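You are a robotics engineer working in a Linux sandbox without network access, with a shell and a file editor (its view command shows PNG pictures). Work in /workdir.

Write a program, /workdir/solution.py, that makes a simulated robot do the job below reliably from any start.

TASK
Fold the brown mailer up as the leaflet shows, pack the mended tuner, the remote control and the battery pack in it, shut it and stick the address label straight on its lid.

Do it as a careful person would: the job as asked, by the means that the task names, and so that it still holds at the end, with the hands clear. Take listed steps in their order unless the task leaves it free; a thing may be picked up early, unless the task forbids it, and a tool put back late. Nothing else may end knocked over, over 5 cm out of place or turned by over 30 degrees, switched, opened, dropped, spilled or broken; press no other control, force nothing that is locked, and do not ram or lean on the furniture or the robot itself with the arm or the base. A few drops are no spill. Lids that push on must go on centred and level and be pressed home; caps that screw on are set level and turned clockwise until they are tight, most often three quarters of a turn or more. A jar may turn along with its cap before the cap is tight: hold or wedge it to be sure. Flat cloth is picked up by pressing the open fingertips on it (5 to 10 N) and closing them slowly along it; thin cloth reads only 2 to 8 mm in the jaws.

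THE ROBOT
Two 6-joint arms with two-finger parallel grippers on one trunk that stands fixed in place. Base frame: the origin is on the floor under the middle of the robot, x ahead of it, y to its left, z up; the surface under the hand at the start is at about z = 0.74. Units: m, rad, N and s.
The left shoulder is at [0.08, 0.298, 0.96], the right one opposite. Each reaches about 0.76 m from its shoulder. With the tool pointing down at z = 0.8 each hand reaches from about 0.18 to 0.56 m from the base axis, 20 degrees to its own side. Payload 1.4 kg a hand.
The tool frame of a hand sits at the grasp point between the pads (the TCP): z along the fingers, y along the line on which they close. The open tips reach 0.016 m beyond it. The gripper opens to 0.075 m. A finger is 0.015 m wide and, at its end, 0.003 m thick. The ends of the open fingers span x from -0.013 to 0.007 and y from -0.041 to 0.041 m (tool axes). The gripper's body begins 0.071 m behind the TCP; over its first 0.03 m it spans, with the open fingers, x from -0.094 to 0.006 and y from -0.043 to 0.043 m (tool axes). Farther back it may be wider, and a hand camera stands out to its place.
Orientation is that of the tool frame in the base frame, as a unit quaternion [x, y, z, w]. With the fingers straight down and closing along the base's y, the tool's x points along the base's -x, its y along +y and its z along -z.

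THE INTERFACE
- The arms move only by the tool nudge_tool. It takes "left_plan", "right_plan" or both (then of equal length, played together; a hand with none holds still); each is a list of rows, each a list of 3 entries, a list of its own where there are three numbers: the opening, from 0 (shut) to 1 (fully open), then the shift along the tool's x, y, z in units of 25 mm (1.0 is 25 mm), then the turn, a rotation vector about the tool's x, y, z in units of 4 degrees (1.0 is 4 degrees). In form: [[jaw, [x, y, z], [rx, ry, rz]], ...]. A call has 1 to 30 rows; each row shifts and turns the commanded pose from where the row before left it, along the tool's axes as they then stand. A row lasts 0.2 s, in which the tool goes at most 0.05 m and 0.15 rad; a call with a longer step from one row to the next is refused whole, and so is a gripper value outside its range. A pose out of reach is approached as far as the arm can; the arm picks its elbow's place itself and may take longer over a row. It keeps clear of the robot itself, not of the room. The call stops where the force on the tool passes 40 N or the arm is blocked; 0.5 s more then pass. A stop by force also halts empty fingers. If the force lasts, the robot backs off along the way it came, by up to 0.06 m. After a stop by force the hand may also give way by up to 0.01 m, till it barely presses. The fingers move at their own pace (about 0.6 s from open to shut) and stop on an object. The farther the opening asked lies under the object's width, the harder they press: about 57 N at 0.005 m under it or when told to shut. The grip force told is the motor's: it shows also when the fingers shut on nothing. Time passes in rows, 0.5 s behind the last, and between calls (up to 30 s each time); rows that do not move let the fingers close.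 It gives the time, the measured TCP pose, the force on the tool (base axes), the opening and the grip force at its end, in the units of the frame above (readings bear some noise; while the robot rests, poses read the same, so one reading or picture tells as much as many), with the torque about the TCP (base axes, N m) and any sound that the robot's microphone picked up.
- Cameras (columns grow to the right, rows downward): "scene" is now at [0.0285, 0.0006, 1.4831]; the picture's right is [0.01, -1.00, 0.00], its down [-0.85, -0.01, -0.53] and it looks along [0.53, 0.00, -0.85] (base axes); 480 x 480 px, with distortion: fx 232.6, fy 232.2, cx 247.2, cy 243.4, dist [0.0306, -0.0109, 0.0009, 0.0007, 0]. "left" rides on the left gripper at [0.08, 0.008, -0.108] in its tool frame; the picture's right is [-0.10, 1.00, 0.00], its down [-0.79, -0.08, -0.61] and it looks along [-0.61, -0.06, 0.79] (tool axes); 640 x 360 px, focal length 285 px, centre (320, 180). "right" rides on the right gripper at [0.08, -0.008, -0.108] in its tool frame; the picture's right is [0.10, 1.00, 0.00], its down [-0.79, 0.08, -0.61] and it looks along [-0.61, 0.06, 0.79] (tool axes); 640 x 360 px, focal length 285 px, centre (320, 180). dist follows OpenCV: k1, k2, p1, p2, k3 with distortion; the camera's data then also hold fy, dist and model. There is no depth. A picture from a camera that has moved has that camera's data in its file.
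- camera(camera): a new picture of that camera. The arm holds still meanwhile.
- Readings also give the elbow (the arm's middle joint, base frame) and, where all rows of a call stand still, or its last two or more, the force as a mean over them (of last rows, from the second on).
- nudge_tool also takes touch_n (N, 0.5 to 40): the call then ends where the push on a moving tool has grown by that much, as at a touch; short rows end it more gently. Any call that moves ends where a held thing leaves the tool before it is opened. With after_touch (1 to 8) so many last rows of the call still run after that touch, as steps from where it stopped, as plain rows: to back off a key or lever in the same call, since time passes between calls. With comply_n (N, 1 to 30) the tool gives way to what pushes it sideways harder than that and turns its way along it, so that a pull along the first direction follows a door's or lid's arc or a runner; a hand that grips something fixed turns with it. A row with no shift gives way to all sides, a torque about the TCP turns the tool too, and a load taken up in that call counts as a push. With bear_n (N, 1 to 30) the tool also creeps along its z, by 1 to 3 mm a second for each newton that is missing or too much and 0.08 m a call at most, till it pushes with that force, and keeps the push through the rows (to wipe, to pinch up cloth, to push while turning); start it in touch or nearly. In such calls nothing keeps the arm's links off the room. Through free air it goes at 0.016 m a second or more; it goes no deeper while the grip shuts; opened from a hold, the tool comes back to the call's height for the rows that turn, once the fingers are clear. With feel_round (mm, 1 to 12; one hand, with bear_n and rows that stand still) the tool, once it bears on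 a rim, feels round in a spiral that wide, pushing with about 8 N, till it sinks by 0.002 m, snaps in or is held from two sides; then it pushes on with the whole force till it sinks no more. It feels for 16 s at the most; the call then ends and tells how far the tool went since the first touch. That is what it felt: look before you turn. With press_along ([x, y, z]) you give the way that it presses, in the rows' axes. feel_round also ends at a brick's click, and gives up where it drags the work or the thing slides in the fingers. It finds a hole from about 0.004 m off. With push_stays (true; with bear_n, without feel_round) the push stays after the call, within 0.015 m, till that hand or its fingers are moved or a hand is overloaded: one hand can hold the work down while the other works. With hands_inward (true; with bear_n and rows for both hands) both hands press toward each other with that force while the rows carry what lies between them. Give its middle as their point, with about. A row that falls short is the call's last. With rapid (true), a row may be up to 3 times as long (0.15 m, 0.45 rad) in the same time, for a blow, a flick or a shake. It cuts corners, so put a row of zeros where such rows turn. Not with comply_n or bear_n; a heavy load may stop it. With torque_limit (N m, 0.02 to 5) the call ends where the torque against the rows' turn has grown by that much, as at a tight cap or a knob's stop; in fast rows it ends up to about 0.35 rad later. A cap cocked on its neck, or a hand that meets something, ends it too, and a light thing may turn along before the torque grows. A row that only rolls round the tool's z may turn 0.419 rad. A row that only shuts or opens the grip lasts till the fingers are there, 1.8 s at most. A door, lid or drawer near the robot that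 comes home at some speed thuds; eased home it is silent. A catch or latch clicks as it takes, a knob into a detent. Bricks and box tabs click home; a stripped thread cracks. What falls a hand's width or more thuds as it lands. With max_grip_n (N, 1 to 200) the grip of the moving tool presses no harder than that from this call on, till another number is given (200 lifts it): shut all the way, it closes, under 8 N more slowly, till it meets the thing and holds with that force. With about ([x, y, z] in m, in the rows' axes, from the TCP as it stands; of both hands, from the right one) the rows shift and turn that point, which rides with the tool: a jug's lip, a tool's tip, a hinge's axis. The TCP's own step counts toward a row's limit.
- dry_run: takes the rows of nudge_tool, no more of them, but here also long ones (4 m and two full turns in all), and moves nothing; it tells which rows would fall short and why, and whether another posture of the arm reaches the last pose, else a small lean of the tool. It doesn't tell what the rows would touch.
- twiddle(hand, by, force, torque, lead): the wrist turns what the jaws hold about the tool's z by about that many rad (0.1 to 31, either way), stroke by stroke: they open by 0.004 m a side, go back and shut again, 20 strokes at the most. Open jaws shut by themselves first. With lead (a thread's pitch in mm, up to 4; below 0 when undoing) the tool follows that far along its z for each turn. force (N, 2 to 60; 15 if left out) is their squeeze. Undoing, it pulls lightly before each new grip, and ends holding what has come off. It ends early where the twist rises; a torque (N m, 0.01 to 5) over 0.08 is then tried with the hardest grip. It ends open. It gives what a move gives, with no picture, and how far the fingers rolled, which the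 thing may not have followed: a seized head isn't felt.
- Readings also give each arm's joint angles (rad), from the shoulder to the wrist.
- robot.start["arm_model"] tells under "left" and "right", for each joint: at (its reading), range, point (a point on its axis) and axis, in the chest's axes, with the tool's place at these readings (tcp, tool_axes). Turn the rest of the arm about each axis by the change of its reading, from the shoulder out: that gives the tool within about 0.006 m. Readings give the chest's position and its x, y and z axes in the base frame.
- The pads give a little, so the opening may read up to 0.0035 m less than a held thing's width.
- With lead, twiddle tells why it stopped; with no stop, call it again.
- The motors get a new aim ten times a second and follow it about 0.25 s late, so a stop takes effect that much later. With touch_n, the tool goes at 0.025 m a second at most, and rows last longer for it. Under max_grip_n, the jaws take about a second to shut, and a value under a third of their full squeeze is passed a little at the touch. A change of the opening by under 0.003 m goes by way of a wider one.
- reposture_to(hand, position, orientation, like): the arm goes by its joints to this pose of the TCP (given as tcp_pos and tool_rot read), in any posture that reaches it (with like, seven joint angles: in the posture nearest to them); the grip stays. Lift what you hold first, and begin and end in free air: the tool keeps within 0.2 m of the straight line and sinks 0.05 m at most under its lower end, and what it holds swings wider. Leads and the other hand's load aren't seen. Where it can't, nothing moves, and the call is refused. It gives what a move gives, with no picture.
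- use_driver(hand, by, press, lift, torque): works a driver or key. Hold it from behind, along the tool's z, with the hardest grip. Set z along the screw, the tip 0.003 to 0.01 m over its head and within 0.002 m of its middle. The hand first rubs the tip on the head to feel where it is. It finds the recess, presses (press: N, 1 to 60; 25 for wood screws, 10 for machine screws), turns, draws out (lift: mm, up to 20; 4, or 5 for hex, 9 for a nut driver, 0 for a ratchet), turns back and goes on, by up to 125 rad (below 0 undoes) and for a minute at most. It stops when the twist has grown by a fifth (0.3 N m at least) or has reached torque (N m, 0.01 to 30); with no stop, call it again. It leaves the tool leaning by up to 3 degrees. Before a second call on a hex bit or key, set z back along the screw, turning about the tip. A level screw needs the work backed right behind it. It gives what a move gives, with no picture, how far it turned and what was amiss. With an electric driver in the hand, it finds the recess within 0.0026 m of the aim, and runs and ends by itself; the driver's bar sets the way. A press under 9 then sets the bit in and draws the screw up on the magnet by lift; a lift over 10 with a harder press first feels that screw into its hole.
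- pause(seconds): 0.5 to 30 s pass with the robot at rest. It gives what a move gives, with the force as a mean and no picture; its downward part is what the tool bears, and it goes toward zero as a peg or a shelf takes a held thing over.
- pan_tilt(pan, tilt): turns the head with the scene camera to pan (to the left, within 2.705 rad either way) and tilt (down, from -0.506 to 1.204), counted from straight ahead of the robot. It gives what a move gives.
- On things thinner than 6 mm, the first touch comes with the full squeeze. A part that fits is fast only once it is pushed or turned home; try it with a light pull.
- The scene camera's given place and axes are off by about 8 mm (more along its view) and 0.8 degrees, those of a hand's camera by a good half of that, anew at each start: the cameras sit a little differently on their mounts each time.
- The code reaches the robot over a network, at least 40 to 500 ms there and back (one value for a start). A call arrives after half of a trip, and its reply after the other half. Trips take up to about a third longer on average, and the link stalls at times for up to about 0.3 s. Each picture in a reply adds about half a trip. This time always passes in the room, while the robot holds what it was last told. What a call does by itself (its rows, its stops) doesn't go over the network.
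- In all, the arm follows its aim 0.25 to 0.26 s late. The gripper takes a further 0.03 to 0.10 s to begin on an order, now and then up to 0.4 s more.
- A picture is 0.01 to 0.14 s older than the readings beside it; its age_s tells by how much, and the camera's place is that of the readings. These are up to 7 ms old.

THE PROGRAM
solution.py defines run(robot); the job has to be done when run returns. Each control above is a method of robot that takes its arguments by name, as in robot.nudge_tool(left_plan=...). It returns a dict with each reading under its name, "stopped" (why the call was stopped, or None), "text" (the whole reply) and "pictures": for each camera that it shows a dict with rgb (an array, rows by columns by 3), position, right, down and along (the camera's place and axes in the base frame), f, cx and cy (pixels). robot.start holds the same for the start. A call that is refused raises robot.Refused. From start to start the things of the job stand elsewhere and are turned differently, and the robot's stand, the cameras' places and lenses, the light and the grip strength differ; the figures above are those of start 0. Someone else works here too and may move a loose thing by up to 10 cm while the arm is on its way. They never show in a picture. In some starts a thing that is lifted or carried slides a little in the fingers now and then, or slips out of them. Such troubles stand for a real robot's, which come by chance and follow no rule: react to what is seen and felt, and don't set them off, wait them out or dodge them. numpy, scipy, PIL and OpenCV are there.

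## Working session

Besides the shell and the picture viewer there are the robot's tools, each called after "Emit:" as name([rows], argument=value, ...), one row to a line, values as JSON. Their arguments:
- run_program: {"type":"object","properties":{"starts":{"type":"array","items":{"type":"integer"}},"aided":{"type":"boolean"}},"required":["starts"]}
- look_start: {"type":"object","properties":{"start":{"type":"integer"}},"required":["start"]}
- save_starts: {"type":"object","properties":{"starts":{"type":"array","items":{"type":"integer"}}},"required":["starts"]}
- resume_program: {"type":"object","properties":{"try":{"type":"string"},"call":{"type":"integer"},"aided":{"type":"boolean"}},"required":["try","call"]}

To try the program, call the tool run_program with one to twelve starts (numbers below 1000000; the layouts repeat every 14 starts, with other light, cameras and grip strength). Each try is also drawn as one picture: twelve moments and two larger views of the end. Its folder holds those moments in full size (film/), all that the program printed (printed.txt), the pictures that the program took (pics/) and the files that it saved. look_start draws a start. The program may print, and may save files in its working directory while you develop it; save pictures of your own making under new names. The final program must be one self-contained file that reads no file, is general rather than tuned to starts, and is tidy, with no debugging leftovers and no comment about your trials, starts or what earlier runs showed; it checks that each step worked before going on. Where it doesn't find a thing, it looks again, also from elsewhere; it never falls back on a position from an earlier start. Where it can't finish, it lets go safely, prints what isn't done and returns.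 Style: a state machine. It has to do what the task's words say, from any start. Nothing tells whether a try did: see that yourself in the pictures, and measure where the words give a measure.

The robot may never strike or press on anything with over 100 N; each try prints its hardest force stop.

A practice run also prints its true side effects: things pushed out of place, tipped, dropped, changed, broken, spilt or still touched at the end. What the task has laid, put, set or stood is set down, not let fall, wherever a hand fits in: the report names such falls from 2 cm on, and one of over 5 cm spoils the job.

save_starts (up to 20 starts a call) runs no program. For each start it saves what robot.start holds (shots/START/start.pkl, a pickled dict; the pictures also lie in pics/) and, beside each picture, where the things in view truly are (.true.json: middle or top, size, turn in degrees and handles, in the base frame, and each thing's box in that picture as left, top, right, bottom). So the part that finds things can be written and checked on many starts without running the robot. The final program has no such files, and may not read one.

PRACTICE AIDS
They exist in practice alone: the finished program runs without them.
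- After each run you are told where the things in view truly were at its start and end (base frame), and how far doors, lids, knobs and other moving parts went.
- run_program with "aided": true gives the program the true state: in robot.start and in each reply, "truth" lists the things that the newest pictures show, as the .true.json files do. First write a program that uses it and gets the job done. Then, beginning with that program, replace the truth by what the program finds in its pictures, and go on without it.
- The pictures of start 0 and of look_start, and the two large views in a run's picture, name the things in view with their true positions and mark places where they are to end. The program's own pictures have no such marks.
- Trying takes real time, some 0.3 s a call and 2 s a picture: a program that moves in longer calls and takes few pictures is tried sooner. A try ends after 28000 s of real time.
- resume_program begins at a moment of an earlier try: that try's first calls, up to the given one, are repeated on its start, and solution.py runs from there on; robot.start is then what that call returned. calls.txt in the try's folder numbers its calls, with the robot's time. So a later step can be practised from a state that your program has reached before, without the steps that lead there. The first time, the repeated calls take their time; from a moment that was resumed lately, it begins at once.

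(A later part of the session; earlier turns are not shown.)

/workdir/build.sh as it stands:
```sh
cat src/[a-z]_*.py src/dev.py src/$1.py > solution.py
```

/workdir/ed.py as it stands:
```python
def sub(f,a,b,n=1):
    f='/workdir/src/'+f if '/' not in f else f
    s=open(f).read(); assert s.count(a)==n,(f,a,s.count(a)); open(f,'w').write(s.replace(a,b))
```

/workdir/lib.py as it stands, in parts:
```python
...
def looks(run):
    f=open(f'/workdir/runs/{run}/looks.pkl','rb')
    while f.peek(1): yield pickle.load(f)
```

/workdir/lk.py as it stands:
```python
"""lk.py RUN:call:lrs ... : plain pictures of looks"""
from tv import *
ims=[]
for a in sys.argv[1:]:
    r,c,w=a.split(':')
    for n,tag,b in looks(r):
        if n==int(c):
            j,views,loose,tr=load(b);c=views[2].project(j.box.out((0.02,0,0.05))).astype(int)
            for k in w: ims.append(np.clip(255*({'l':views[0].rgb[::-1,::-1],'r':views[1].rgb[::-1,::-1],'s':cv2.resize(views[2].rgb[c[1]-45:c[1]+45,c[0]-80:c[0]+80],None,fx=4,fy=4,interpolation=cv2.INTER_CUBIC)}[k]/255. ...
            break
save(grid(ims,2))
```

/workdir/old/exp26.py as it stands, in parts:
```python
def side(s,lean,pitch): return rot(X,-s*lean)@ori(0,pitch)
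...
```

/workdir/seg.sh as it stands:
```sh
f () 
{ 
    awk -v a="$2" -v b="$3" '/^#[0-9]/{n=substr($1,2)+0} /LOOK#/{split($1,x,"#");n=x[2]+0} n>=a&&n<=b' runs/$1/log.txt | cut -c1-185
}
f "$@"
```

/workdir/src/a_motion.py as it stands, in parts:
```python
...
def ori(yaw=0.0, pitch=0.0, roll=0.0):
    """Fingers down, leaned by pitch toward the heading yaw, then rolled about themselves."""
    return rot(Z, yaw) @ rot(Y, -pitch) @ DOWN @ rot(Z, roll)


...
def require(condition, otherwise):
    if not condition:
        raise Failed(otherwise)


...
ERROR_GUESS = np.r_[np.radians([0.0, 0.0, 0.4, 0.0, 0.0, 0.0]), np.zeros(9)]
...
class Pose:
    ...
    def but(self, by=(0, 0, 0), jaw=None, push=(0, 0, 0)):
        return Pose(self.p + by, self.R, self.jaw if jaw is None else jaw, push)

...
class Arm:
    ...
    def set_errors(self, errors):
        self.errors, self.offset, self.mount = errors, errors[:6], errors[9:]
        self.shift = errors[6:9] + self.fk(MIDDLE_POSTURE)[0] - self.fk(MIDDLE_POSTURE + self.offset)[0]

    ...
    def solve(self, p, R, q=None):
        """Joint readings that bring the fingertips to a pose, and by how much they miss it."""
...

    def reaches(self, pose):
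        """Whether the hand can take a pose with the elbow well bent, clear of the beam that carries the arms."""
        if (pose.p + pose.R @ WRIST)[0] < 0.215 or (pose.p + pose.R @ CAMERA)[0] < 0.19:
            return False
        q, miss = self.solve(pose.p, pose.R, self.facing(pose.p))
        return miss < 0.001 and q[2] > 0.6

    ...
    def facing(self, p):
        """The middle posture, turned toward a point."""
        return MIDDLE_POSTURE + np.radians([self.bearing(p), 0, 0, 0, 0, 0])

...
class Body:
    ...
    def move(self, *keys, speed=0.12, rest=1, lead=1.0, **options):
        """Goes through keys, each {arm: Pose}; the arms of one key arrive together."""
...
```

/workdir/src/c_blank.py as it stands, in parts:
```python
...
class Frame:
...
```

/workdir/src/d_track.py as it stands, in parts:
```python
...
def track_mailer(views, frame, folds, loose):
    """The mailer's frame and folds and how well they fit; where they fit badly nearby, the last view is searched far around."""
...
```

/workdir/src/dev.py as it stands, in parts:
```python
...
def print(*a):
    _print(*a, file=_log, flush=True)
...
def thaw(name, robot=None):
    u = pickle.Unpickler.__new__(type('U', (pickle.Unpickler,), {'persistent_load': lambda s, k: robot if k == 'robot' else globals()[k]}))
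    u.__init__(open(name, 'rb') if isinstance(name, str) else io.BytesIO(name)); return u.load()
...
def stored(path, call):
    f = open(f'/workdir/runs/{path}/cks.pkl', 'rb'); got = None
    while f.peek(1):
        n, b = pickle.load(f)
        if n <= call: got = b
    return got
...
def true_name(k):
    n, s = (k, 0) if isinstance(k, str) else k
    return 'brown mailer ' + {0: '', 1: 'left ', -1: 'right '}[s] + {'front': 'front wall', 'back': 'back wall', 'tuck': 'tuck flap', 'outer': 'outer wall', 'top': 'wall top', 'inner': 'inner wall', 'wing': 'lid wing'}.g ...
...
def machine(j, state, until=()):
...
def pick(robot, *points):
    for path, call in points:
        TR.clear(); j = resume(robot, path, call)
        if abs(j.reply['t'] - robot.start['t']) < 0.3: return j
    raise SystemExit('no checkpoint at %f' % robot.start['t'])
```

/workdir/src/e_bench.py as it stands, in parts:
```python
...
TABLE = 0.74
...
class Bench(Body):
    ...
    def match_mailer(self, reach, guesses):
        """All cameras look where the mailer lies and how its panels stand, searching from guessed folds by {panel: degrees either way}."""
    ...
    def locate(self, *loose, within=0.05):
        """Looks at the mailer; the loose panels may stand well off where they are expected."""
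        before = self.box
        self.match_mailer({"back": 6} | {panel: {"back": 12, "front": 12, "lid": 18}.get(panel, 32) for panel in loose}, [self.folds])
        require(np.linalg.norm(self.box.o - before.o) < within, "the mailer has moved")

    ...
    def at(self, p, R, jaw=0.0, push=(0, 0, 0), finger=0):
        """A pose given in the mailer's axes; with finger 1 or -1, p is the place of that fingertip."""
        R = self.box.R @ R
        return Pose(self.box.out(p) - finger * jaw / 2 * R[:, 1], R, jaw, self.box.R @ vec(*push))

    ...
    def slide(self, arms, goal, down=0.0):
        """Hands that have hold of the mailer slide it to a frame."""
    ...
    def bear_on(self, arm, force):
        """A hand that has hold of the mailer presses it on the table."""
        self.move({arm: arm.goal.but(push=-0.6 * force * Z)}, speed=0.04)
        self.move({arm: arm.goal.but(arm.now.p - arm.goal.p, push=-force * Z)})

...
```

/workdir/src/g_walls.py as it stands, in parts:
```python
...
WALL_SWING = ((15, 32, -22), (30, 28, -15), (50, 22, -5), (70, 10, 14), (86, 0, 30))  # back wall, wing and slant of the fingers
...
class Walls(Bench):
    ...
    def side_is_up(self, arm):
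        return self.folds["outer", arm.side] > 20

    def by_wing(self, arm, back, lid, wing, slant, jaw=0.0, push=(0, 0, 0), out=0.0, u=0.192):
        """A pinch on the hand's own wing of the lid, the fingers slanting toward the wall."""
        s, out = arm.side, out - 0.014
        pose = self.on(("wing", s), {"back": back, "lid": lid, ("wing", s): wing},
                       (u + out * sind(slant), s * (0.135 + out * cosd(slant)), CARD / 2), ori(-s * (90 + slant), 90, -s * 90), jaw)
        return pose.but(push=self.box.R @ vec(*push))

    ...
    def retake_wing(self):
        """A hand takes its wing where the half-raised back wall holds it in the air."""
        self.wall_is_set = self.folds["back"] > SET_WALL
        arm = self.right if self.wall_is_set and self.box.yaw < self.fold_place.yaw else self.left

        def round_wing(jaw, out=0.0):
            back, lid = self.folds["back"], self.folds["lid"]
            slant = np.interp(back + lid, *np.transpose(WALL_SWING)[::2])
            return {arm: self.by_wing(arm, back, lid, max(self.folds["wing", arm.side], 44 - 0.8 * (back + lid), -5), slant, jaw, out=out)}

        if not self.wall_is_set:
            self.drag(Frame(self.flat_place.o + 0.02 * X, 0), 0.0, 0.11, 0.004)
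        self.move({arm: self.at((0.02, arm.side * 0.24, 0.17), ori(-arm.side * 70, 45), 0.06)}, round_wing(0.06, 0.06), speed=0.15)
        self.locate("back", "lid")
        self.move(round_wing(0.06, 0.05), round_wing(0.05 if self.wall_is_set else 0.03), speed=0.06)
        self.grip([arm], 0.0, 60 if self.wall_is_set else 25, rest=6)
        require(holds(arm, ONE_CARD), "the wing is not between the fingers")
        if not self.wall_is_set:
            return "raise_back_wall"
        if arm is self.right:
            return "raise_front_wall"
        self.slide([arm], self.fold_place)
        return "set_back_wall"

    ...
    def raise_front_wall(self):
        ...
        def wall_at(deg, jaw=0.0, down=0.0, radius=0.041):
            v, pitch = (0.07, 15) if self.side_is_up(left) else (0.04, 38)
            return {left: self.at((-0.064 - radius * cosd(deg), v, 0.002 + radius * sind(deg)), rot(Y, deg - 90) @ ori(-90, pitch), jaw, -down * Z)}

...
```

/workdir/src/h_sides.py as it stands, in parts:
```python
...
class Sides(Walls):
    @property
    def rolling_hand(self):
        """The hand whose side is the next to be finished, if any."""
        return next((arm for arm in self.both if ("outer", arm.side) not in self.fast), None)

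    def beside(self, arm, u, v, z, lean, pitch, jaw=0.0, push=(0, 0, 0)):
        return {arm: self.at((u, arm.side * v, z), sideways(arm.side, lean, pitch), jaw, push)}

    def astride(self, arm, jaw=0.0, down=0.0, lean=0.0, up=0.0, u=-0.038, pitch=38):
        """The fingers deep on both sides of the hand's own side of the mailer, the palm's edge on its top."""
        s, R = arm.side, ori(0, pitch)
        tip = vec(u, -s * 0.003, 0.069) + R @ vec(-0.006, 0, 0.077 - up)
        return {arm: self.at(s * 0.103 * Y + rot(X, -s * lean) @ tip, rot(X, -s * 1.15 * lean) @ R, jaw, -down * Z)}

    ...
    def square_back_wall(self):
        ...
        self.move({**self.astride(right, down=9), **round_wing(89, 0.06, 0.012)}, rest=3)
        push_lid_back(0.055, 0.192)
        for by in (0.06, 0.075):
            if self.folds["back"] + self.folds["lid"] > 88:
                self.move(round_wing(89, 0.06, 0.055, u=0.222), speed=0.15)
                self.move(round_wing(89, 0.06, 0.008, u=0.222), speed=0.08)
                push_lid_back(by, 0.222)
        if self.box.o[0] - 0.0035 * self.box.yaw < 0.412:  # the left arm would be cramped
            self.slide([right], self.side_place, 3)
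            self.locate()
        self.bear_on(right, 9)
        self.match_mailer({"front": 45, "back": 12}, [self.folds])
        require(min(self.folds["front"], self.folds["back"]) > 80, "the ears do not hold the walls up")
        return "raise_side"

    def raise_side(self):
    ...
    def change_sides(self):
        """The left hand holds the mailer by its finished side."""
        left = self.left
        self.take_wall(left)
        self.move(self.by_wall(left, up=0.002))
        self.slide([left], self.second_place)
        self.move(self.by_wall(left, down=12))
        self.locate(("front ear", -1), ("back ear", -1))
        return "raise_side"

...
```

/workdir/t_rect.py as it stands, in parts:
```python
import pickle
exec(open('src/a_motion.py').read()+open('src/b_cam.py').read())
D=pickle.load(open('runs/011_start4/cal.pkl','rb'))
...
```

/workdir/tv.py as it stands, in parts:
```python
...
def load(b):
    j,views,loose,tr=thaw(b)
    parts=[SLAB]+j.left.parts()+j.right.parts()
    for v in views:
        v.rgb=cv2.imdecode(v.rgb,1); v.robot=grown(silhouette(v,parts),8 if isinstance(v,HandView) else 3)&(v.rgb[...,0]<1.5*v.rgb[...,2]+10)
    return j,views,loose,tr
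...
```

View /workdir/v/a.png

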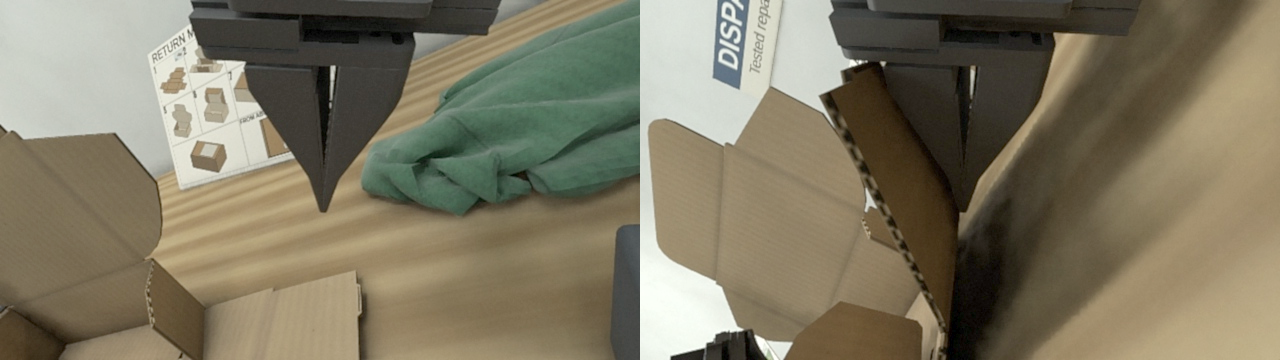

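```bash
cd /workdir && grep -n "def choose_places" -A32 src/i_goods.py; cat > rw.py <<'E'
from lib import *
j,tr,n=thaw(stored('111_start119',289))
for a in j.both: a.set_errors(ERROR_GUESS)
for back in (62,70,80):
  for x,y,yaw in ((0.41,0,0),(0.43,0,0),(0.45,0,0),(0.43,0.11,0),(0.45,0.11,5),(0.45,0.02,-14),(0.45,0.13,-14)):
    j.box=Frame([x,y,TABLE],yaw); s=''
    for a in j.both:
        s+=' '+a.hand[0]
        for slant in (5,15,25,35,45):
            P=j.by_wing(a,back,0,0,slant); q,m=a.solve(P.p,P.R,a.facing(P.p)); s+=f' {m*1e3:2.0f}/{np.degrees(q[4]):3.0f}'
    print(back,x,y,yaw,'\t',s)
E
python3 rw.py
```

```text
59:    def choose_places(self):
60-        """The mailer is folded as far to the right as the things there allow."""
61-        x, y, _ = self.taken.T
62-        side = np.clip(y[(x > 0.3) & (x < 0.52) & (y < self.box.o[1])].max(initial=-1) + 0.285, -0.05, 0.12)
63-        depth = x[(x > 0.5) & (np.abs(y - side) < 0.1)].min(initial=1) - 0.345
64-        self.flat_place = Frame([min(np.clip(self.box.o[0], 0.33, 0.36), max(depth, 0.3)), side, TABLE], 0)
65-        self.fold_place = Frame([0.448, side, TABLE], 25 * side - 1)
66-        self.wall_place, self.side_place = Frame([0.44, side, TABLE], -13), Frame([0.44, side, TABLE], -4)
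67-        self.second_place = Frame([0.435, min(side + 0.08, 0.17), TABLE], 0)
68-        self.closing_place = Frame([0.425, max(side - 0.05, 0), TABLE], 60 * max(side - 0.05, 0))
69-        packing, labelling = vec(0.42, max(side - 0.07, -0.05), TABLE), vec(0.45, max(side - 0.12, -0.06), TABLE)
70-        self.packing_place = Frame(packing, self.left.bearing(packing) + 83)
71-        self.labelling_place = Frame(labelling, self.right.bearing(labelling) - 10)
72-
73-    def seek(self, thing, arm, level, view=None):
74-        """A thing's frame as the head sees it or, failing that, as a hand sees it from several places."""
75-        frame, match = find_thing(view or self.look(), thing, Frame([0.5, arm.side * 0.2, level], 0), 0.42)
76-        for x, y in (frame.o[:2], (0.38, 0), (0.72, 0), (0.5, arm.side * 0.45)):
77-            if match > thing.sure:
78-                break
79-            clear = arm.side * self.box.o[1] + 0.33 - 0.4 * max(0, x - 0.44)
80-            spot = vec(np.clip(x, 0.25, 0.75), arm.side * np.clip(arm.side * y, clear, 0.45), level)
81-            self.move({arm: self.viewpoint(arm, spot, 0, -15, 0, 0.3)}, speed=0.18)
82-            frame, match = find_thing(self.look(arm), thing, Frame(spot, 0), 0.25)
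83-        require(match > thing.sure, f"the {thing.name} is not to be seen")
84-        return frame
85-
86-    # -- planning
87-
88-    def grasps(self, thing, frame, turns=(0, 180), pitches=PITCHES):
89-        """The turns and pitches with which the left hand reaches a thing."""
90-        for pitch in pitches:
91-            for turn in turns:
62 0.41 0 0 	  l  5/  8  4/ 14  8/ 23 13/ 32 19/ 41 r  5/  8  4/ 14  8/ 23 13/ 32 29/ 42
62 0.43 0 0 	  l  7/  8  8/ 14 12/ 23 18/ 32 24/ 41 r  7/  8  8/ 14 12/ 23 18/ 32 24/ 41
62 0.45 0 0 	  l 14/  8 16/ 13 20/ 22 25/ 31 31/ 40 r 14/  8 16/ 13 20/ 22 25/ 31 31/ 40
62 0.43 0.11 0 	  l 21/  9 23/ 18 26/ 27 29/ 36 32/ 45 r  0/ 11  0/ 14  6/ 22 16/ 30 48/ 35
62 0.45 0.11 5 	  l 16/  8 18/ 17 22/ 25 25/ 34 29/ 43 r  2/  8 11/ 13 22/ 22 32/ 30 41/ 39
62 0.45 0.02 -14 	  l 47/  8 49/ 14 52/ 23 55/ 32 58/ 42 r  0/ 12  0/ 15  0/ 22  0/ 30  4/ 39
62 0.45 0.13 -14 	  l 46/  9 49/ 19 52/ 28 55/ 38 56/ 48 r  0/ 25  0/ 24  0/ 27  0/ 32  4/ 39
70 0.41 0 0 	  l  5/  8  0/ 15  0/ 24  2/ 33  6/ 43 r  5/  8  0/ 15  0/ 24  2/ 33  6/ 43
70 0.43 0 0 	  l  5/  8  1/ 15  3/ 24  6/ 33 11/ 42 r  5/  8  1/ 15  3/ 24 21/ 35 11/ 42
70 0.45 0 0 	  l  5/  8  3/ 15  7/ 24 12/ 33 16/ 42 r  5/  8  7/ 15  7/ 24 12/ 33 16/ 43
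70 0.43 0.11 0 	  l 20/ 10 18/ 19 18/ 28 18/ 36 19/ 45 r  0/ 12  0/ 16  0/ 24  4/ 33 12/ 42
70 0.45 0.11 5 	  l 14/  9 13/ 17 13/ 26 15/ 35 17/ 44 r  0/  8  3/ 15 12/ 24 20/ 33 58/ 37
70 0.45 0.02 -14 	  l 30/  8 32/ 15 35/ 25 37/ 34 40/ 44 r  0/ 13  0/ 17  0/ 25  0/ 33  0/ 42
70 0.45 0.13 -14 	  l 42/ 11 43/ 20 44/ 30 44/ 39 43/ 48 r  0/ 27  0/ 27  0/ 31  0/ 37  0/ 44
80 0.41 0 0 	  l  5/  8  0/ 15  0/ 25  0/ 34  0/ 44 r  5/  8  0/ 15  0/ 25  0/ 34  0/ 44
80 0.43 0 0 	  l  5/  8  0/ 15  0/ 25  0/ 34  0/ 44 r  5/  8  0/ 15  0/ 25  0/ 34  0/ 44
80 0.45 0 0 	  l  5/  8  0/ 15  0/ 25  0/ 34  0/ 44 r  5/  8  0/ 15  0/ 25  0/ 34  0/ 44
80 0.43 0.11 0 	  l 18/ 10 12/ 19  8/ 28  5/ 37  3/ 46 r  0/ 13  0/ 19  0/ 27  0/ 36  0/ 45
80 0.45 0.11 5 	  l 13/  8  6/ 18  3/ 26  1/ 36  0/ 45 r  0/  9  0/ 16  0/ 25  4/ 35  9/ 45
80 0.45 0.02 -14 	  l 22/  8 21/ 17 20/ 26 20/ 36 22/ 46 r  0/ 15  0/ 20  0/ 28  0/ 37  0/ 46
80 0.45 0.13 -14 	  l 40/ 13 36/ 22 33/ 30 30/ 39 27/ 48 r  0/ 29  0/ 32  0/ 37  0/ 43  0/ 50
```

```bash
cd /workdir && python3 - <<'E'
from ed import sub
sub('h_sides.py','''            self.slide([right], self.side_place, 3)
            self.locate()
        self.bear_on(right, 9)
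        self.match_mailer({"front": 45, "back": 12}, [self.folds])
        require(min(self.folds["front"], self.folds["back"]) > 80, "the ears do not hold the walls up")
        return "raise_side"
''','''            self.slide([right], self.side_place, 6)
            self.locate()
        self.bear_on(right, 10)
        return "square_front_wall"

    def square_front_wall(self):
        """Where the front wall has given way under the right palm, the left hand pushes it upright again."""
        def before_wall(u, z, force=0.0):
            v, pitch = self.front_wall_grip
            return {self.left: self.at((u, v, z), ori(-90, pitch), 0.0, force * X)}

        self.match_mailer({"front": 45, "back": 12}, [self.folds])
        if 68 < self.folds["front"] < 85:
            lookout = {self.left: self.left.goal}
            self.move(before_wall(-0.115, 0.13), before_wall(-0.115, 0.055))
            self.move(before_wall(-0.08, 0.055), before_wall(-0.073, 0.055, 4), speed=0.03, rest=4)
            self.move(before_wall(-0.1, 0.055), before_wall(-0.1, 0.13), lookout)
            self.folds["front"] = 86
            self.locate("front", "back")
        require(self.folds["front"] > 76 and self.folds["back"] > 80, "the ears do not hold the walls up")
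        return "raise_side"
''')
sub('g_walls.py','''    def by_wing(self''','''    @property
    def front_wall_grip(self):
        """Where along the front wall the left hand takes it, and the fingers' pitch."""
        return (0.07, 15) if self.side_is_up(self.left) else (0.04, 38)

    def by_wing(self''')
sub('g_walls.py','v, pitch = (0.07, 15) if self.side_is_up(left) else (0.04, 38)\n            return {left','v, pitch = self.front_wall_grip\n            return {left')
sub('e_bench.py','''        self.move({arm: arm.goal.but(push=-0.6 * force * Z)}, speed=0.04)
''','''        if -arm.goal.push[2] < 0.6 * force:
            self.move({arm: arm.goal.but(push=-0.6 * force * Z)}, speed=0.04)
''')
sub('h_sides.py','''        self.locate(("front ear", -1), ("back ear", -1))
''','''        self.folds.update({ear: min(self.folds[ear], sprung) for ear, sprung in ((("front ear", -1), 75), (("back ear", -1), 63))})
        self.locate()
''')
sub('h_sides.py','"""The left hand holds the mailer by its finished side."""','"""The left hand holds the mailer by its finished side; the ears of the other one have sprung back."""')
sub('g_walls.py','''        arm = self.right if self.wall_is_set and self.box.yaw < self.fold_place.yaw else self.left

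        def round_wing(jaw, out=0.0):
            back, lid = self.folds["back"], self.folds["lid"]
            slant = np.interp(back + lid, *np.transpose(WALL_SWING)[::2])
            return {arm: self.by_wing(arm, back, lid, max(self.folds["wing", arm.side], 44 - 0.8 * (back + lid), -5), slant, jaw, out=out)}

''','''
        def pinch(hand, jaw=0.0, out=0.0):
            back, lid = self.folds["back"], self.folds["lid"]
            slant = 21 if self.wall_is_set else np.interp(back + lid, *np.transpose(WALL_SWING)[::2])
            return self.by_wing(hand, back, lid, max(self.folds["wing", hand.side], 44 - 0.8 * (back + lid), -5), slant, jaw, out=out)

        def round_wing(jaw, out=0.0):
            return {arm: pinch(arm, jaw, out)}

        left_short, right_short = (hand.falls_short(pinch(hand)) for hand in self.both)
        arm = self.right if self.wall_is_set and right_short < left_short + 0.008 else self.left
''')
sub('a_motion.py','''    def reaches(self, pose):''','''    def falls_short(self, pose):
        return self.solve(pose.p, pose.R, self.facing(pose.p))[1]

    def reaches(self, pose):''')
E
cat src/exp60.py src/exp65.py; grep -n "bear_on" src/*.py; ls *.py | tr '\n' ' '
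```

```text
def run(robot):
    machine(Job(Spy(robot)),'survey',('done',))
def run(robot):
    j=pick(robot,('095_start0',483))
    j.closing_place=Frame(j.closing_place.o-0.015*X,j.closing_place.yaw)
    machine(j,'bend_lid_wings',('done',))
src/e_bench.py:155:    def bear_on(self, arm, force):
src/g_walls.py:208:        self.bear_on(left, 8)
src/h_sides.py:112:        self.bear_on(right, 10)
ck2.py ckq.py clear.py cp.py crop.py de.py di.py ds.py dup.py dv.py dv2.py ed.py elb.py fm.py fst.py fst2.py fw.py fwall.py gap.py gd.py gm.py hist.py latch.py lb.py lib.py lk.py ll.py ll2.py low.py mock.py mont.py off.py ov.py ow.py pic.py pl.py pv.py reach.py rw.py scan.py solution.py st.py sv.py t_cal.py t_cal2.py t_cal3.py t_cal4.py t_dry.py t_rect.py t_scene.py te.py tf.py ti.py tt.py tv.py tw.py wb.py 
```

```bash
cd /workdir && cat > src/exp74.py <<'E'
def run(robot):
    j=pick(robot,('111_start118',233),('111_start119',261))
    machine(j,'square_front_wall',('change_sides',))
E
bash build.sh exp74
```

```text
(no output)
```

Emit:
resume_program(try="111_start118", call=233, aided=true)

```text
start 118: the program ran to its end; ended at 1395 s after 481 calls; force stops 0; side effects: none; picture: runs/112_start118/film.png
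truly, at the start (base frame, m): brown mailer middle [0.298, 0.048, 0.741], turned -74.0 degrees; mended tuner middle [0.492, 0.353, 0.749], turned -19.0 degrees; brown mailer inside top [0.302, 0.049, 0.743], turned -74.0 degrees; remote control middle [0.335, 0.376, 0.748], turned -68.0 degrees; battery pack middle [0.642, 0.268, 0.748], turned 142.0 degrees; address label middle [0.338, -0.325, 0.815], turned -104.0 degrees; brown mailer right front ear middle [0.238, -0.104, 0.741], turned to -0.0 degrees (shut 90.0, open 0.0); brown mailer right outer wall middle [0.337, -0.087, 0.741], turned to -0.0 degrees (shut 90.0, open 0.0); brown mailer front wall middle [0.201, 0.02, 0.741], turned to 0.0 degrees (shut 90.0, open 0.0); brown mailer right wall top middle [0.348, -0.125, 0.741], turned to 0.0 degrees (shut 90.0, open 0.0); brown mailer right inner wall middle [0.358, -0.163, 0.741], turned to 0.0 degrees (shut 90.0, open 0.0); brown mailer left back ear middle [0.357, 0.199, 0.741], turned to 0.0 degrees (shut 90.0, open 0.0); brown mailer left wall top middle [0.248, 0.22, 0.741], turned to 0.0 degrees (shut 90.0, open 0.0); brown mailer left inner wall middle [0.237, 0.258, 0.741], turned to 0.0 degrees (shut 90.0, open 0.0); brown mailer left outer wall middle [0.259, 0.182, 0.741], turned to 0.0 degrees (shut 90.0, open 0.0); brown mailer right back ear middle [0.429, -0.049, 0.741], turned to 0.0 degrees (shut 90.0, open 0.0)
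truly, at the end (base frame, m): brown mailer middle [0.457, 0.097, 0.741], turned -86.0 degrees; mended tuner middle [0.454, 0.426, 0.749], turned 3.0 degrees; brown mailer inside top [0.461, 0.098, 0.743], turned -86.0 degrees; remote control middle [0.599, 0.439, 0.748], turned -76.0 degrees; battery pack middle [0.642, 0.545, 0.748], turned 110.0 degrees; address label middle [0.338, -0.325, 0.815], turned -104.0 degrees; label feeder middle [0.37, -0.333, 0.777], turned -104.0 degrees; brown mailer left inner wall middle [0.445, 0.294, 0.779], turned to 1.7 degrees (shut 90.0, open 0.0); brown mailer left front ear middle [0.373, 0.219, 0.776], turned to 23.5 degrees (shut 90.0, open 0.0); folded grey t-shirt middle [0.408, 0.611, 0.769], turned -89.0 degrees; brown mailer left wall top middle [0.446, 0.275, 0.745], turned to 59.3 degrees (shut 90.0, open 0.0); folded grey t-shirt middle [0.425, 0.616, 0.749], turned -91.0 degrees; brown mailer left lid wing middle [0.552, 0.223, 0.872], turned to -2.9 degrees (shut 90.0, open 0.0); brown mailer left outer wall middle [0.449, 0.237, 0.742], turned to 0.1 degrees (shut 90.0, open 0.0); brown mailer left back ear middle [0.496, 0.2, 0.783], turned to 90.0 degrees (shut 90.0, open 0.0); green t-shirt middle [0.578, -0.356, 0.763], its own corners (two of the hem, then the upper outer ends) [[0.646, -0.296, 0.746], [0.562, -0.377, 0.742], [0.536, -0.191, 0.741], [0.7, -0.264, 0.741]], the middle of its top edge [0.594, -0.221, 0.748], 21% lying open
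truly, parts that move: brown mailer right front ear turns from 90 (shut) to 0 (open) degrees: -0 at the start, -0 to 172 on the way, 86.3 at the end; brown mailer right outer wall turns from 90 (shut) to 0 (open) degrees: -0 at the start, -0 to 20.9 on the way, 6.8 at the end; brown mailer front wall turns from 90 (shut) to 0 (open) degrees: 0 at the start, -3.7 to 92.1 on the way, 52.3 at the end; brown mailer right wall top turns from 90 (shut) to 0 (open) degrees: 0 at the start, -0.1 to 0.1 on the way, 0 at the end; brown mailer right inner wall turns from 90 (shut) to 0 (open) degrees: 0 at the start, -0.1 to 0.1 on the way, -0.1 at the end; brown mailer left back ear turns from 90 (shut) to 0 (open) degrees: 0 at the start, -5.3 to 169.2 on the way, 90 at the end; brown mailer left wall top turns from 90 (shut) to 0 (open) degrees: 0 at the start, 0 to 103.2 on the way, 59.3 at the end; brown mailer left inner wall turns from 90 (shut) to 0 (open) degrees: 0 at the start, -0.1 to 10.4 on the way, 1.7 at the end
```

```bash
cd /workdir; d=$(ls -d runs/* | tail -1); echo $d; head -14 $d/log.txt | cut -c1-200; grep -v "^#[0-9]\|LOOK" $d/log.txt | cut -c1-200
```

```text
runs/112_start118
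## square_front_wall call 233 t 439 19:31:34
   LOOK#237 square_front_wall+6 q0.37 0.7s mv(1,-2,1) err(1,0,0.5) F=78 B=85/87
#238 square_front_wall+9: (449,114)y5 F=77 B=87 Lid=-2 rfe=88 rbe=88 | le(-5,-1,-3)F(0,0,2)
#239 square_front_wall+10: (457,118)y1 F=89 rfe=84 rbe=85 | le(16,2,3)F(-6,1,4)
#240 square_front_wall+11: (457,118)y1  | le(-3,3,-5)F(-3,-2,0)
   LOOK#244 square_front_wall+13 q0.39 0.8s mv(9,3,-4) err(1,1,1.0) F=81 B=86/87
## raise_side call 244 t 456 19:32:00
#245 fold_ear+7: (457,118)y1 F=80 | le(-2,-2,0)F(2,2,-3)
   LOOK#249 fold_ear+8 q0.38 0.6s mv(-2,0,-0) err(-1,1,0.7) B=85/87
#250 fold_ear+9: (457,118)y1  | le(3,-1,1)F(-1,0,-2)
#251 fold_ear+10: (480,101)y-4 F=79 lfe=39 rfe=83 rbe=84 | le(10,22,-2)F(0,14,7)
#252 fold_ear+11: (479,101)y-3 lfe=17 | le(-2,-2,-1)F(2,2,-3)
   LOOK#256 fold_ear+13 q0.36 0.6s mv(21,-17,-4) err(-2,1,0.3) lfe=88/17
#257 fold_ear+7: (478,102)y-3  | le(-2,-3,-3)F(-5,-2,1)
## square_front_wall call 233 t 439 19:31:34
## raise_side call 244 t 456 19:32:00
raise_side: the side does not come up
## FAILED raise_side
## release call 286 t 525 19:33:45
## assess call 295 t 554 19:34:15
## retake_wing call 308 t 593 19:35:03
   !! miss right 13 [  3  75  24  82  16 -71]
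   !! miss right 29 [ 10  79  24  62  16 -44]
   !! miss right 2 [ 10  79  24  62  16 -44]
## raise_front_wall call 316 t 610 19:35:17
## hold_right_ears call 338 t 651 19:36:15
## square_back_wall call 348 t 674 19:36:47
   !! miss left 8 [ -10   49   76   69   22 -112]
## square_front_wall call 384 t 735 19:38:04
## raise_side call 388 t 736 19:38:11
raise_side: the finger did not get under the side
## FAILED raise_side
## release call 434 t 813 19:40:39
## assess call 443 t 840 19:41:10
## retake_wing call 456 t 885 19:42:12
   !! miss left 15 [-17  59  52  82  25 -94]
   !! miss left 17 [-10  64  49  82  23 -94]
   !! miss left 7 [-10  64  49  82  23 -94]
   !! miss left 19 [ -9  64  47  82  25 -95]
## set_back_wall call 464 t 902 19:42:37
   !! miss right 5 [ 11  72  24  75  28 -55]
   !! miss right 13 [  9  73  24  73  25 -59]
   !! miss right 23 [ 14  76  24  60  26 -53]
   !! miss right 18 [ 14  76  24  60  26 -53]
set_back_wall: a wing is not between the fingers
## FAILED set_back_wall
## release call 476 t 919 19:43:09
   !! miss right 7 [  7  69  24  76  25 -62]
   !! miss left 17 [-17  53  54  82  27 -94]
   !! miss left 9 [-26  -7 102  74  91 -10]
## assess call 484 t 946 19:43:43
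## retake_wing call 497 t 976 19:44:20
   !! miss right 42 [  7  74  24  82  17 -79]
   !! miss right 61 [ 12  77  24  82  15 -82]
   !! miss right 61 [ 12  77  24  82  15 -82]
retake_wing: the wing is not between the fingers
## FAILED retake_wing
## release call 509 t 994 19:44:37
   !! miss right 27 [  4  71  24  82  16 -73]
   !! miss right 13 [-27  -2  98  77  87  -6]
## assess call 514 t 1009 19:44:45
## retake_wing call 527 t 1039 19:45:17
   !! miss left 7 [-16  59  51  82  26 -94]
   !! miss left 13 [ -9  65  46  82  25 -92]
   !! miss left 4 [ -9  65  46  82  25 -92]
   !! miss left 6 [ -9  63  49  82  25 -94]
## set_back_wall call 535 t 1055 19:45:35
   !! miss right 16 [ 10  72  24  82  27 -66]
   !! miss right 21 [  9  72  24  82  25 -71]
   !! miss right 52 [ 13  75  24  82  23 -81]
   !! miss right 52 [ 13  75  24  82  23 -81]
set_back_wall: a wing is not between the fingers
## FAILED set_back_wall
## release call 548 t 1074 19:46:02
   !! miss right 28 [  6  69  24  82  24 -72]
   !! miss right 14 [-27  -2  98  77  87  -6]
   !! miss left 17 [-17  52  56  82  27 -94]
   !! miss left 8 [-26  -7 102  74  91 -10]
## assess call 556 t 1101 19:46:29
## retake_wing call 569 t 1132 19:47:07
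   !! miss left 10 [-16  58  53  82  26 -96]
   !! miss left 10 [ -9  63  49  82  24 -94]
   !! miss left 6 [ -9  62  50  82  25 -96]
## set_back_wall call 577 t 1149 19:47:27
   !! miss right 9 [ 10  72  24  76  26 -63]
   !! miss right 9 [ 10  72  24  76  26 -63]
   !! miss right 24 [ 14  76  24  63  26 -55]
   !! miss right 19 [ 14  76  24  63  26 -55]
   !! miss right 15 [ 14  76  24  65  23 -61]
   !! miss left 11 [  -7   57   55   82   34 -105]
   !! miss right 4 [ 15  61  53  49  24 -57]
   !! miss left 8 [ -7  58  53  82  34 -99]
   !! miss left 15 [ -8  15 108  50  53 -83]
## raise_front_wall call 594 t 1181 19:48:13
## hold_right_ears call 621 t 1226 19:49:16
## square_back_wall call 631 t 1250 19:49:48
   !! miss left 3 [ -12   46   83   67   22 -112]
## square_front_wall call 667 t 1311 19:51:10
## raise_side call 671 t 1312 19:51:15
raise_side: the side does not come up
## FAILED raise_side
## give_up call 705 t 1366 19:52:31
## done call 714 t 1395 19:53:02 {'raise_side': 3, 'set_back_wall': 2, 'retake_wing': 1} ['the mailer is not folded up', 'the mended tuner is not packed', 'the battery pack is not packed', 'the remote
```

```bash
cd /workdir && bash seg.sh 112_start118 384 432 | cut -c1-170; echo ....; bash seg.sh 112_start118 667 702 | cut -c1-170
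```

```text
#384 bear_on+4: (458,104)y2  | re(1,-2,0)F(-1,-3,15)w2.4
## square_front_wall call 384 t 735 19:38:04
   LOOK#388 square_front_wall+6 q0.42 0.9s mv(1,-0,0) err(0,3,0.2) F=91/90 B=91/91
## raise_side call 388 t 736 19:38:11
#389 fold_ear+7: (458,104)y2 lt=53 li=0 | le(-1,-1,0)F(3,2,-2)
   LOOK#393 fold_ear+8 q0.41 0.7s mv(-1,-1,1) err(-1,2,0.7) B=91/91
#394 fold_ear+9: (458,104)y2  | le(0,0,-1)F(2,1,-2)
#395 fold_ear+10: (469,96)y-4 lfe=75 rfe=91 rbe=92 lo=-1 li=10 | le(15,-3,31)F(3,2,15)
#396 fold_ear+11: (466,100)y-1 lfe=-8 rbe=90 lo=0 lt=57 li=2 | le(1,1,8)F(3,1,-1)
   LOOK#401 fold_ear+13 q0.35 0.6s mv(5,-6,-2) err(-1,-0,1.2) lfe=89/-5
#402 raise_side+19: (464,101)y0 lfe=18 rfe=90 | le(-1,-1,-2)F(-4,-2,1)
#403 raise_side+21: (464,101)y0 Lid=-2 | le(0,-1,-4)F(-5,-3,1)
   LOOK#407 raise_side+22 q0.38 0.5s mv(2,4,-1) err(1,3,-0.7) 
#408 raise_side+23: (464,98)y0 t15 ro=15 | re(-4,-4,0)F(3,1,10)w2.4
#409 raise_side+24: (464,97)y0 t16  | le(-1,0,-2)F(3,2,-1)
#410 raise_side+25: (466,99)y1 t2 rfe=92 rbe=92 lo=2 lt=90 ro=4 | le(4,16,-18)F(0,5,0) re(0,-3,2)F(-5,-7,14)w2.4
   LOOK#416 raise_side+27 q0.33 3.7s mv(1,-6,2) err(0,-1,-0.1) lo=13/2
#417 raise_side+30: (464,99)y2 lo=1 lt=59 | le(0,-1,0)F(0,0,-2)
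#418 raise_side+21: (464,99)y2  | le(-2,-2,-3)F(4,2,-2)
   LOOK#422 raise_side+22 q0.36 0.5s mv(-2,1,1) err(-1,-1,0.4) 
#423 raise_side+23: (460,95)y4 t21 ro=21 | re(-5,2,0)F(5,3,7)w2.4
#424 raise_side+24: (462,94)y3 t21  | le(-2,-1,-4)F(4,3,-2)
#425 raise_side+25: (469,97)y3 t3 lo=2 ro=7 | le(8,18,-22)F(0,6,-3) re(3,-3,1)F(-5,-8,13)w2.4
   LOOK#429 raise_side+27 q0.29 3.8s mv(9,-6,-0) err(3,-3,-0.8) lo=6/2
#430 raise_side+30: (466,104)y5 t2 lo=1 | le(-1,0,-1)F(-5,-3,1)
raise_side: the finger did not get under the side
## FAILED raise_side
## release call 434 t 813 19:40:39
....
#667 bear_on+4: (444,115)y5  | re(-1,-2,-1)F(6,2,7)w2.4
## square_front_wall call 667 t 1311 19:51:10
   LOOK#671 square_front_wall+6 q0.44 0.9s mv(-1,-1,-0) err(-1,1,-0.0) F=93/92 B=90/91
## raise_side call 671 t 1312 19:51:15
#672 fold_ear+7: (443,115)y5 lt=55 li=0 | le(-4,-2,2)F(3,3,-2)
   LOOK#676 fold_ear+8 q0.46 1.4s mv(-2,-2,1) err(-2,-1,0.7) B=90/91
#677 fold_ear+9: (443,115)y5  | le(-4,-1,0)F(1,2,-3)
#678 fold_ear+10: (453,103)y0 lfe=49 li=9 | le(9,-7,33)F(4,-1,14)
#679 fold_ear+11: (445,114)y1 lfe=-0 rfe=89 rbe=89 lt=59 li=2 | le(-1,-17,26)F(3,-3,4)
#682 regain_aims+6: (445,114)y1  | le(-2,-17,26)F(1,-4,10)
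   LOOK#686 fold_ear+13 q0.36 0.7s mv(2,-1,-4) err(-1,-1,0.3) lfe=89/-1
#687 raise_side+19: (445,115)y1 lfe=22 | le(1,-1,-2)F(-3,-2,1)
#688 raise_side+21: (444,115)y1  | le(0,-1,-1)F(-5,-4,0)
   LOOK#692 raise_side+22 q0.40 0.4s mv(2,4,-0) err(2,2,0.2) 
#693 raise_side+23: (444,112)y1 t14 ro=14 | re(-7,-4,-1)F(2,2,9)w2.4
#694 raise_side+24: (444,112)y1 t14  | le(-1,1,-1)F(3,4,0)
#695 raise_side+25: (446,113)y3 rfe=91 rbe=91 lt=103 li=6 ro=7 | le(1,7,-8)F(0,6,1) re(-2,-3,0)F(-4,-5,12)w2.4
   LOOK#700 raise_side+27 q0.34 0.7s mv(0,-5,2) err(0,-1,-0.2) lo=46/2
#701 raise_side+32: (457,98)y0  | le(23,34,-9)F(0,15,-2)
raise_side: the side does not come up
## FAILED raise_side
## give_up call 705 t 1366 19:52:31
```

```bash
cd /workdir && python3 lk.py 112_start118:249:ls 112_start118:256:ls; for s in 112 113 116 132 146 121; do grep -A5 -m1 "^## raise_side" runs/111_start$s/log.txt | grep "fold_ear+10" | cut -c1-150; done
```

```text
#244 fold_ear+10: (436,14)y-5 t1 lfe=172 | le(0,3,-6)F(3,3,3)
#274 fold_ear+10: (416,30)y5 lfe=172 | le(1,2,-4)F(3,2,2)
#260 fold_ear+10: (430,7)y1 lfe=172 | le(3,5,-5)F(3,2,2)
#249 fold_ear+10: (441,120)y3 lfe=172 rfe=90 | le(1,5,-4)F(4,3,2)
#256 fold_ear+10: (431,114)y0 lfe=172 rfe=95 rbe=94 | le(-3,2,-3)F(3,1,2)
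#264 fold_ear+10: (432,119)y-2 lfe=172 rfe=92 rbe=91 | le(-1,2,-6)F(2,1,1)
```

View /workdir/v/a.png

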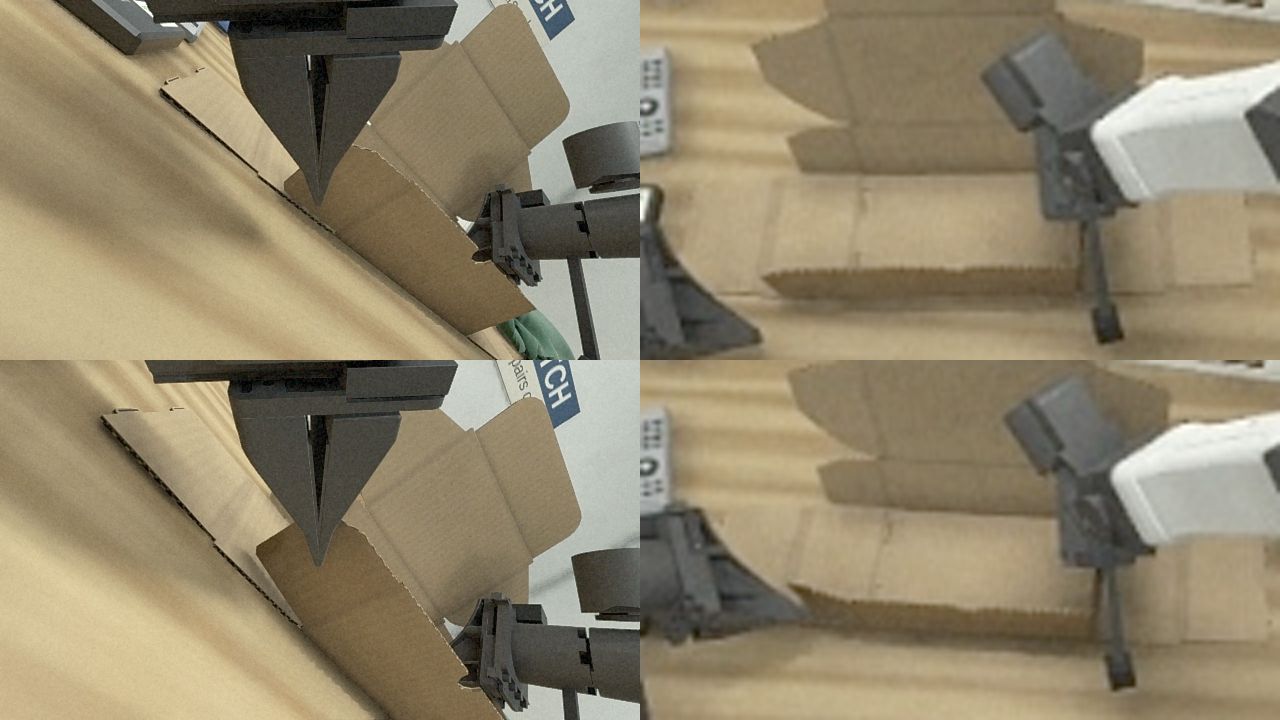

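```bash
cd /workdir && cat > earw.py <<'E'
from tv import *
import glob
bad=0;N=0
for d in sorted(sum([glob.glob(f'runs/{r}_*') for r in sys.argv[1:]],[])):
    out=[]
    for n,tag,b in looks(d[5:]):
        if tag=='fold_ear+13':
            j,views,loose,tr=load(b); ear=loose[0]
            B,f,q=track_mailer(views,j.box,{**j.folds,**j.fast},{'back':6,ear:100})
            t=tr.get(true_name(ear),{}).get('now'); N+=1
            if t is None or abs(f[ear]-t)>6 or t<45: out.append(f"#{n} {ear[0][0]}{ear[1]} {f[ear]:.0f}/{t}")
    print(d[5:],' | '.join(out),flush=True)
print(N)
E
python3 earw.py 108 111 112; sed -n '/^def track_mailer/,$p' src/d_track.py
```

```text
108_start57 
108_start64 
108_start75 
108_start76 
108_start77 
108_start79 
108_start80 
108_start83 
108_start84 
108_start86 
108_start87 
108_start88 
111_start112 
111_start113 
111_start116 
111_start118 
111_start119 
111_start120 
111_start121 
111_start122 
111_start124 
111_start129 
111_start132 
111_start146 
112_start118 #256 f1 88/17.4 | #401 f1 -8/-4.8 | #686 f1 88/-1.0
131
def track_mailer(views, frame, folds, loose):
    """The mailer's frame and folds and how well they fit; where they fit badly nearby, the last view is searched far around."""
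    maps = [EdgeMap(view) for view in views]
    near = fit_mailer(maps, *search_mailer(maps, frame, folds, loose))
    if near[2] > 0.33:
        return near
    elsewhere = search_mailer(maps[-1:], frame, folds, {}, FAR_MOVES)[0]
    far = fit_mailer(maps, *search_mailer(maps, elsewhere, folds, loose))
    return far if far[2] > near[2] + 0.04 else near
```

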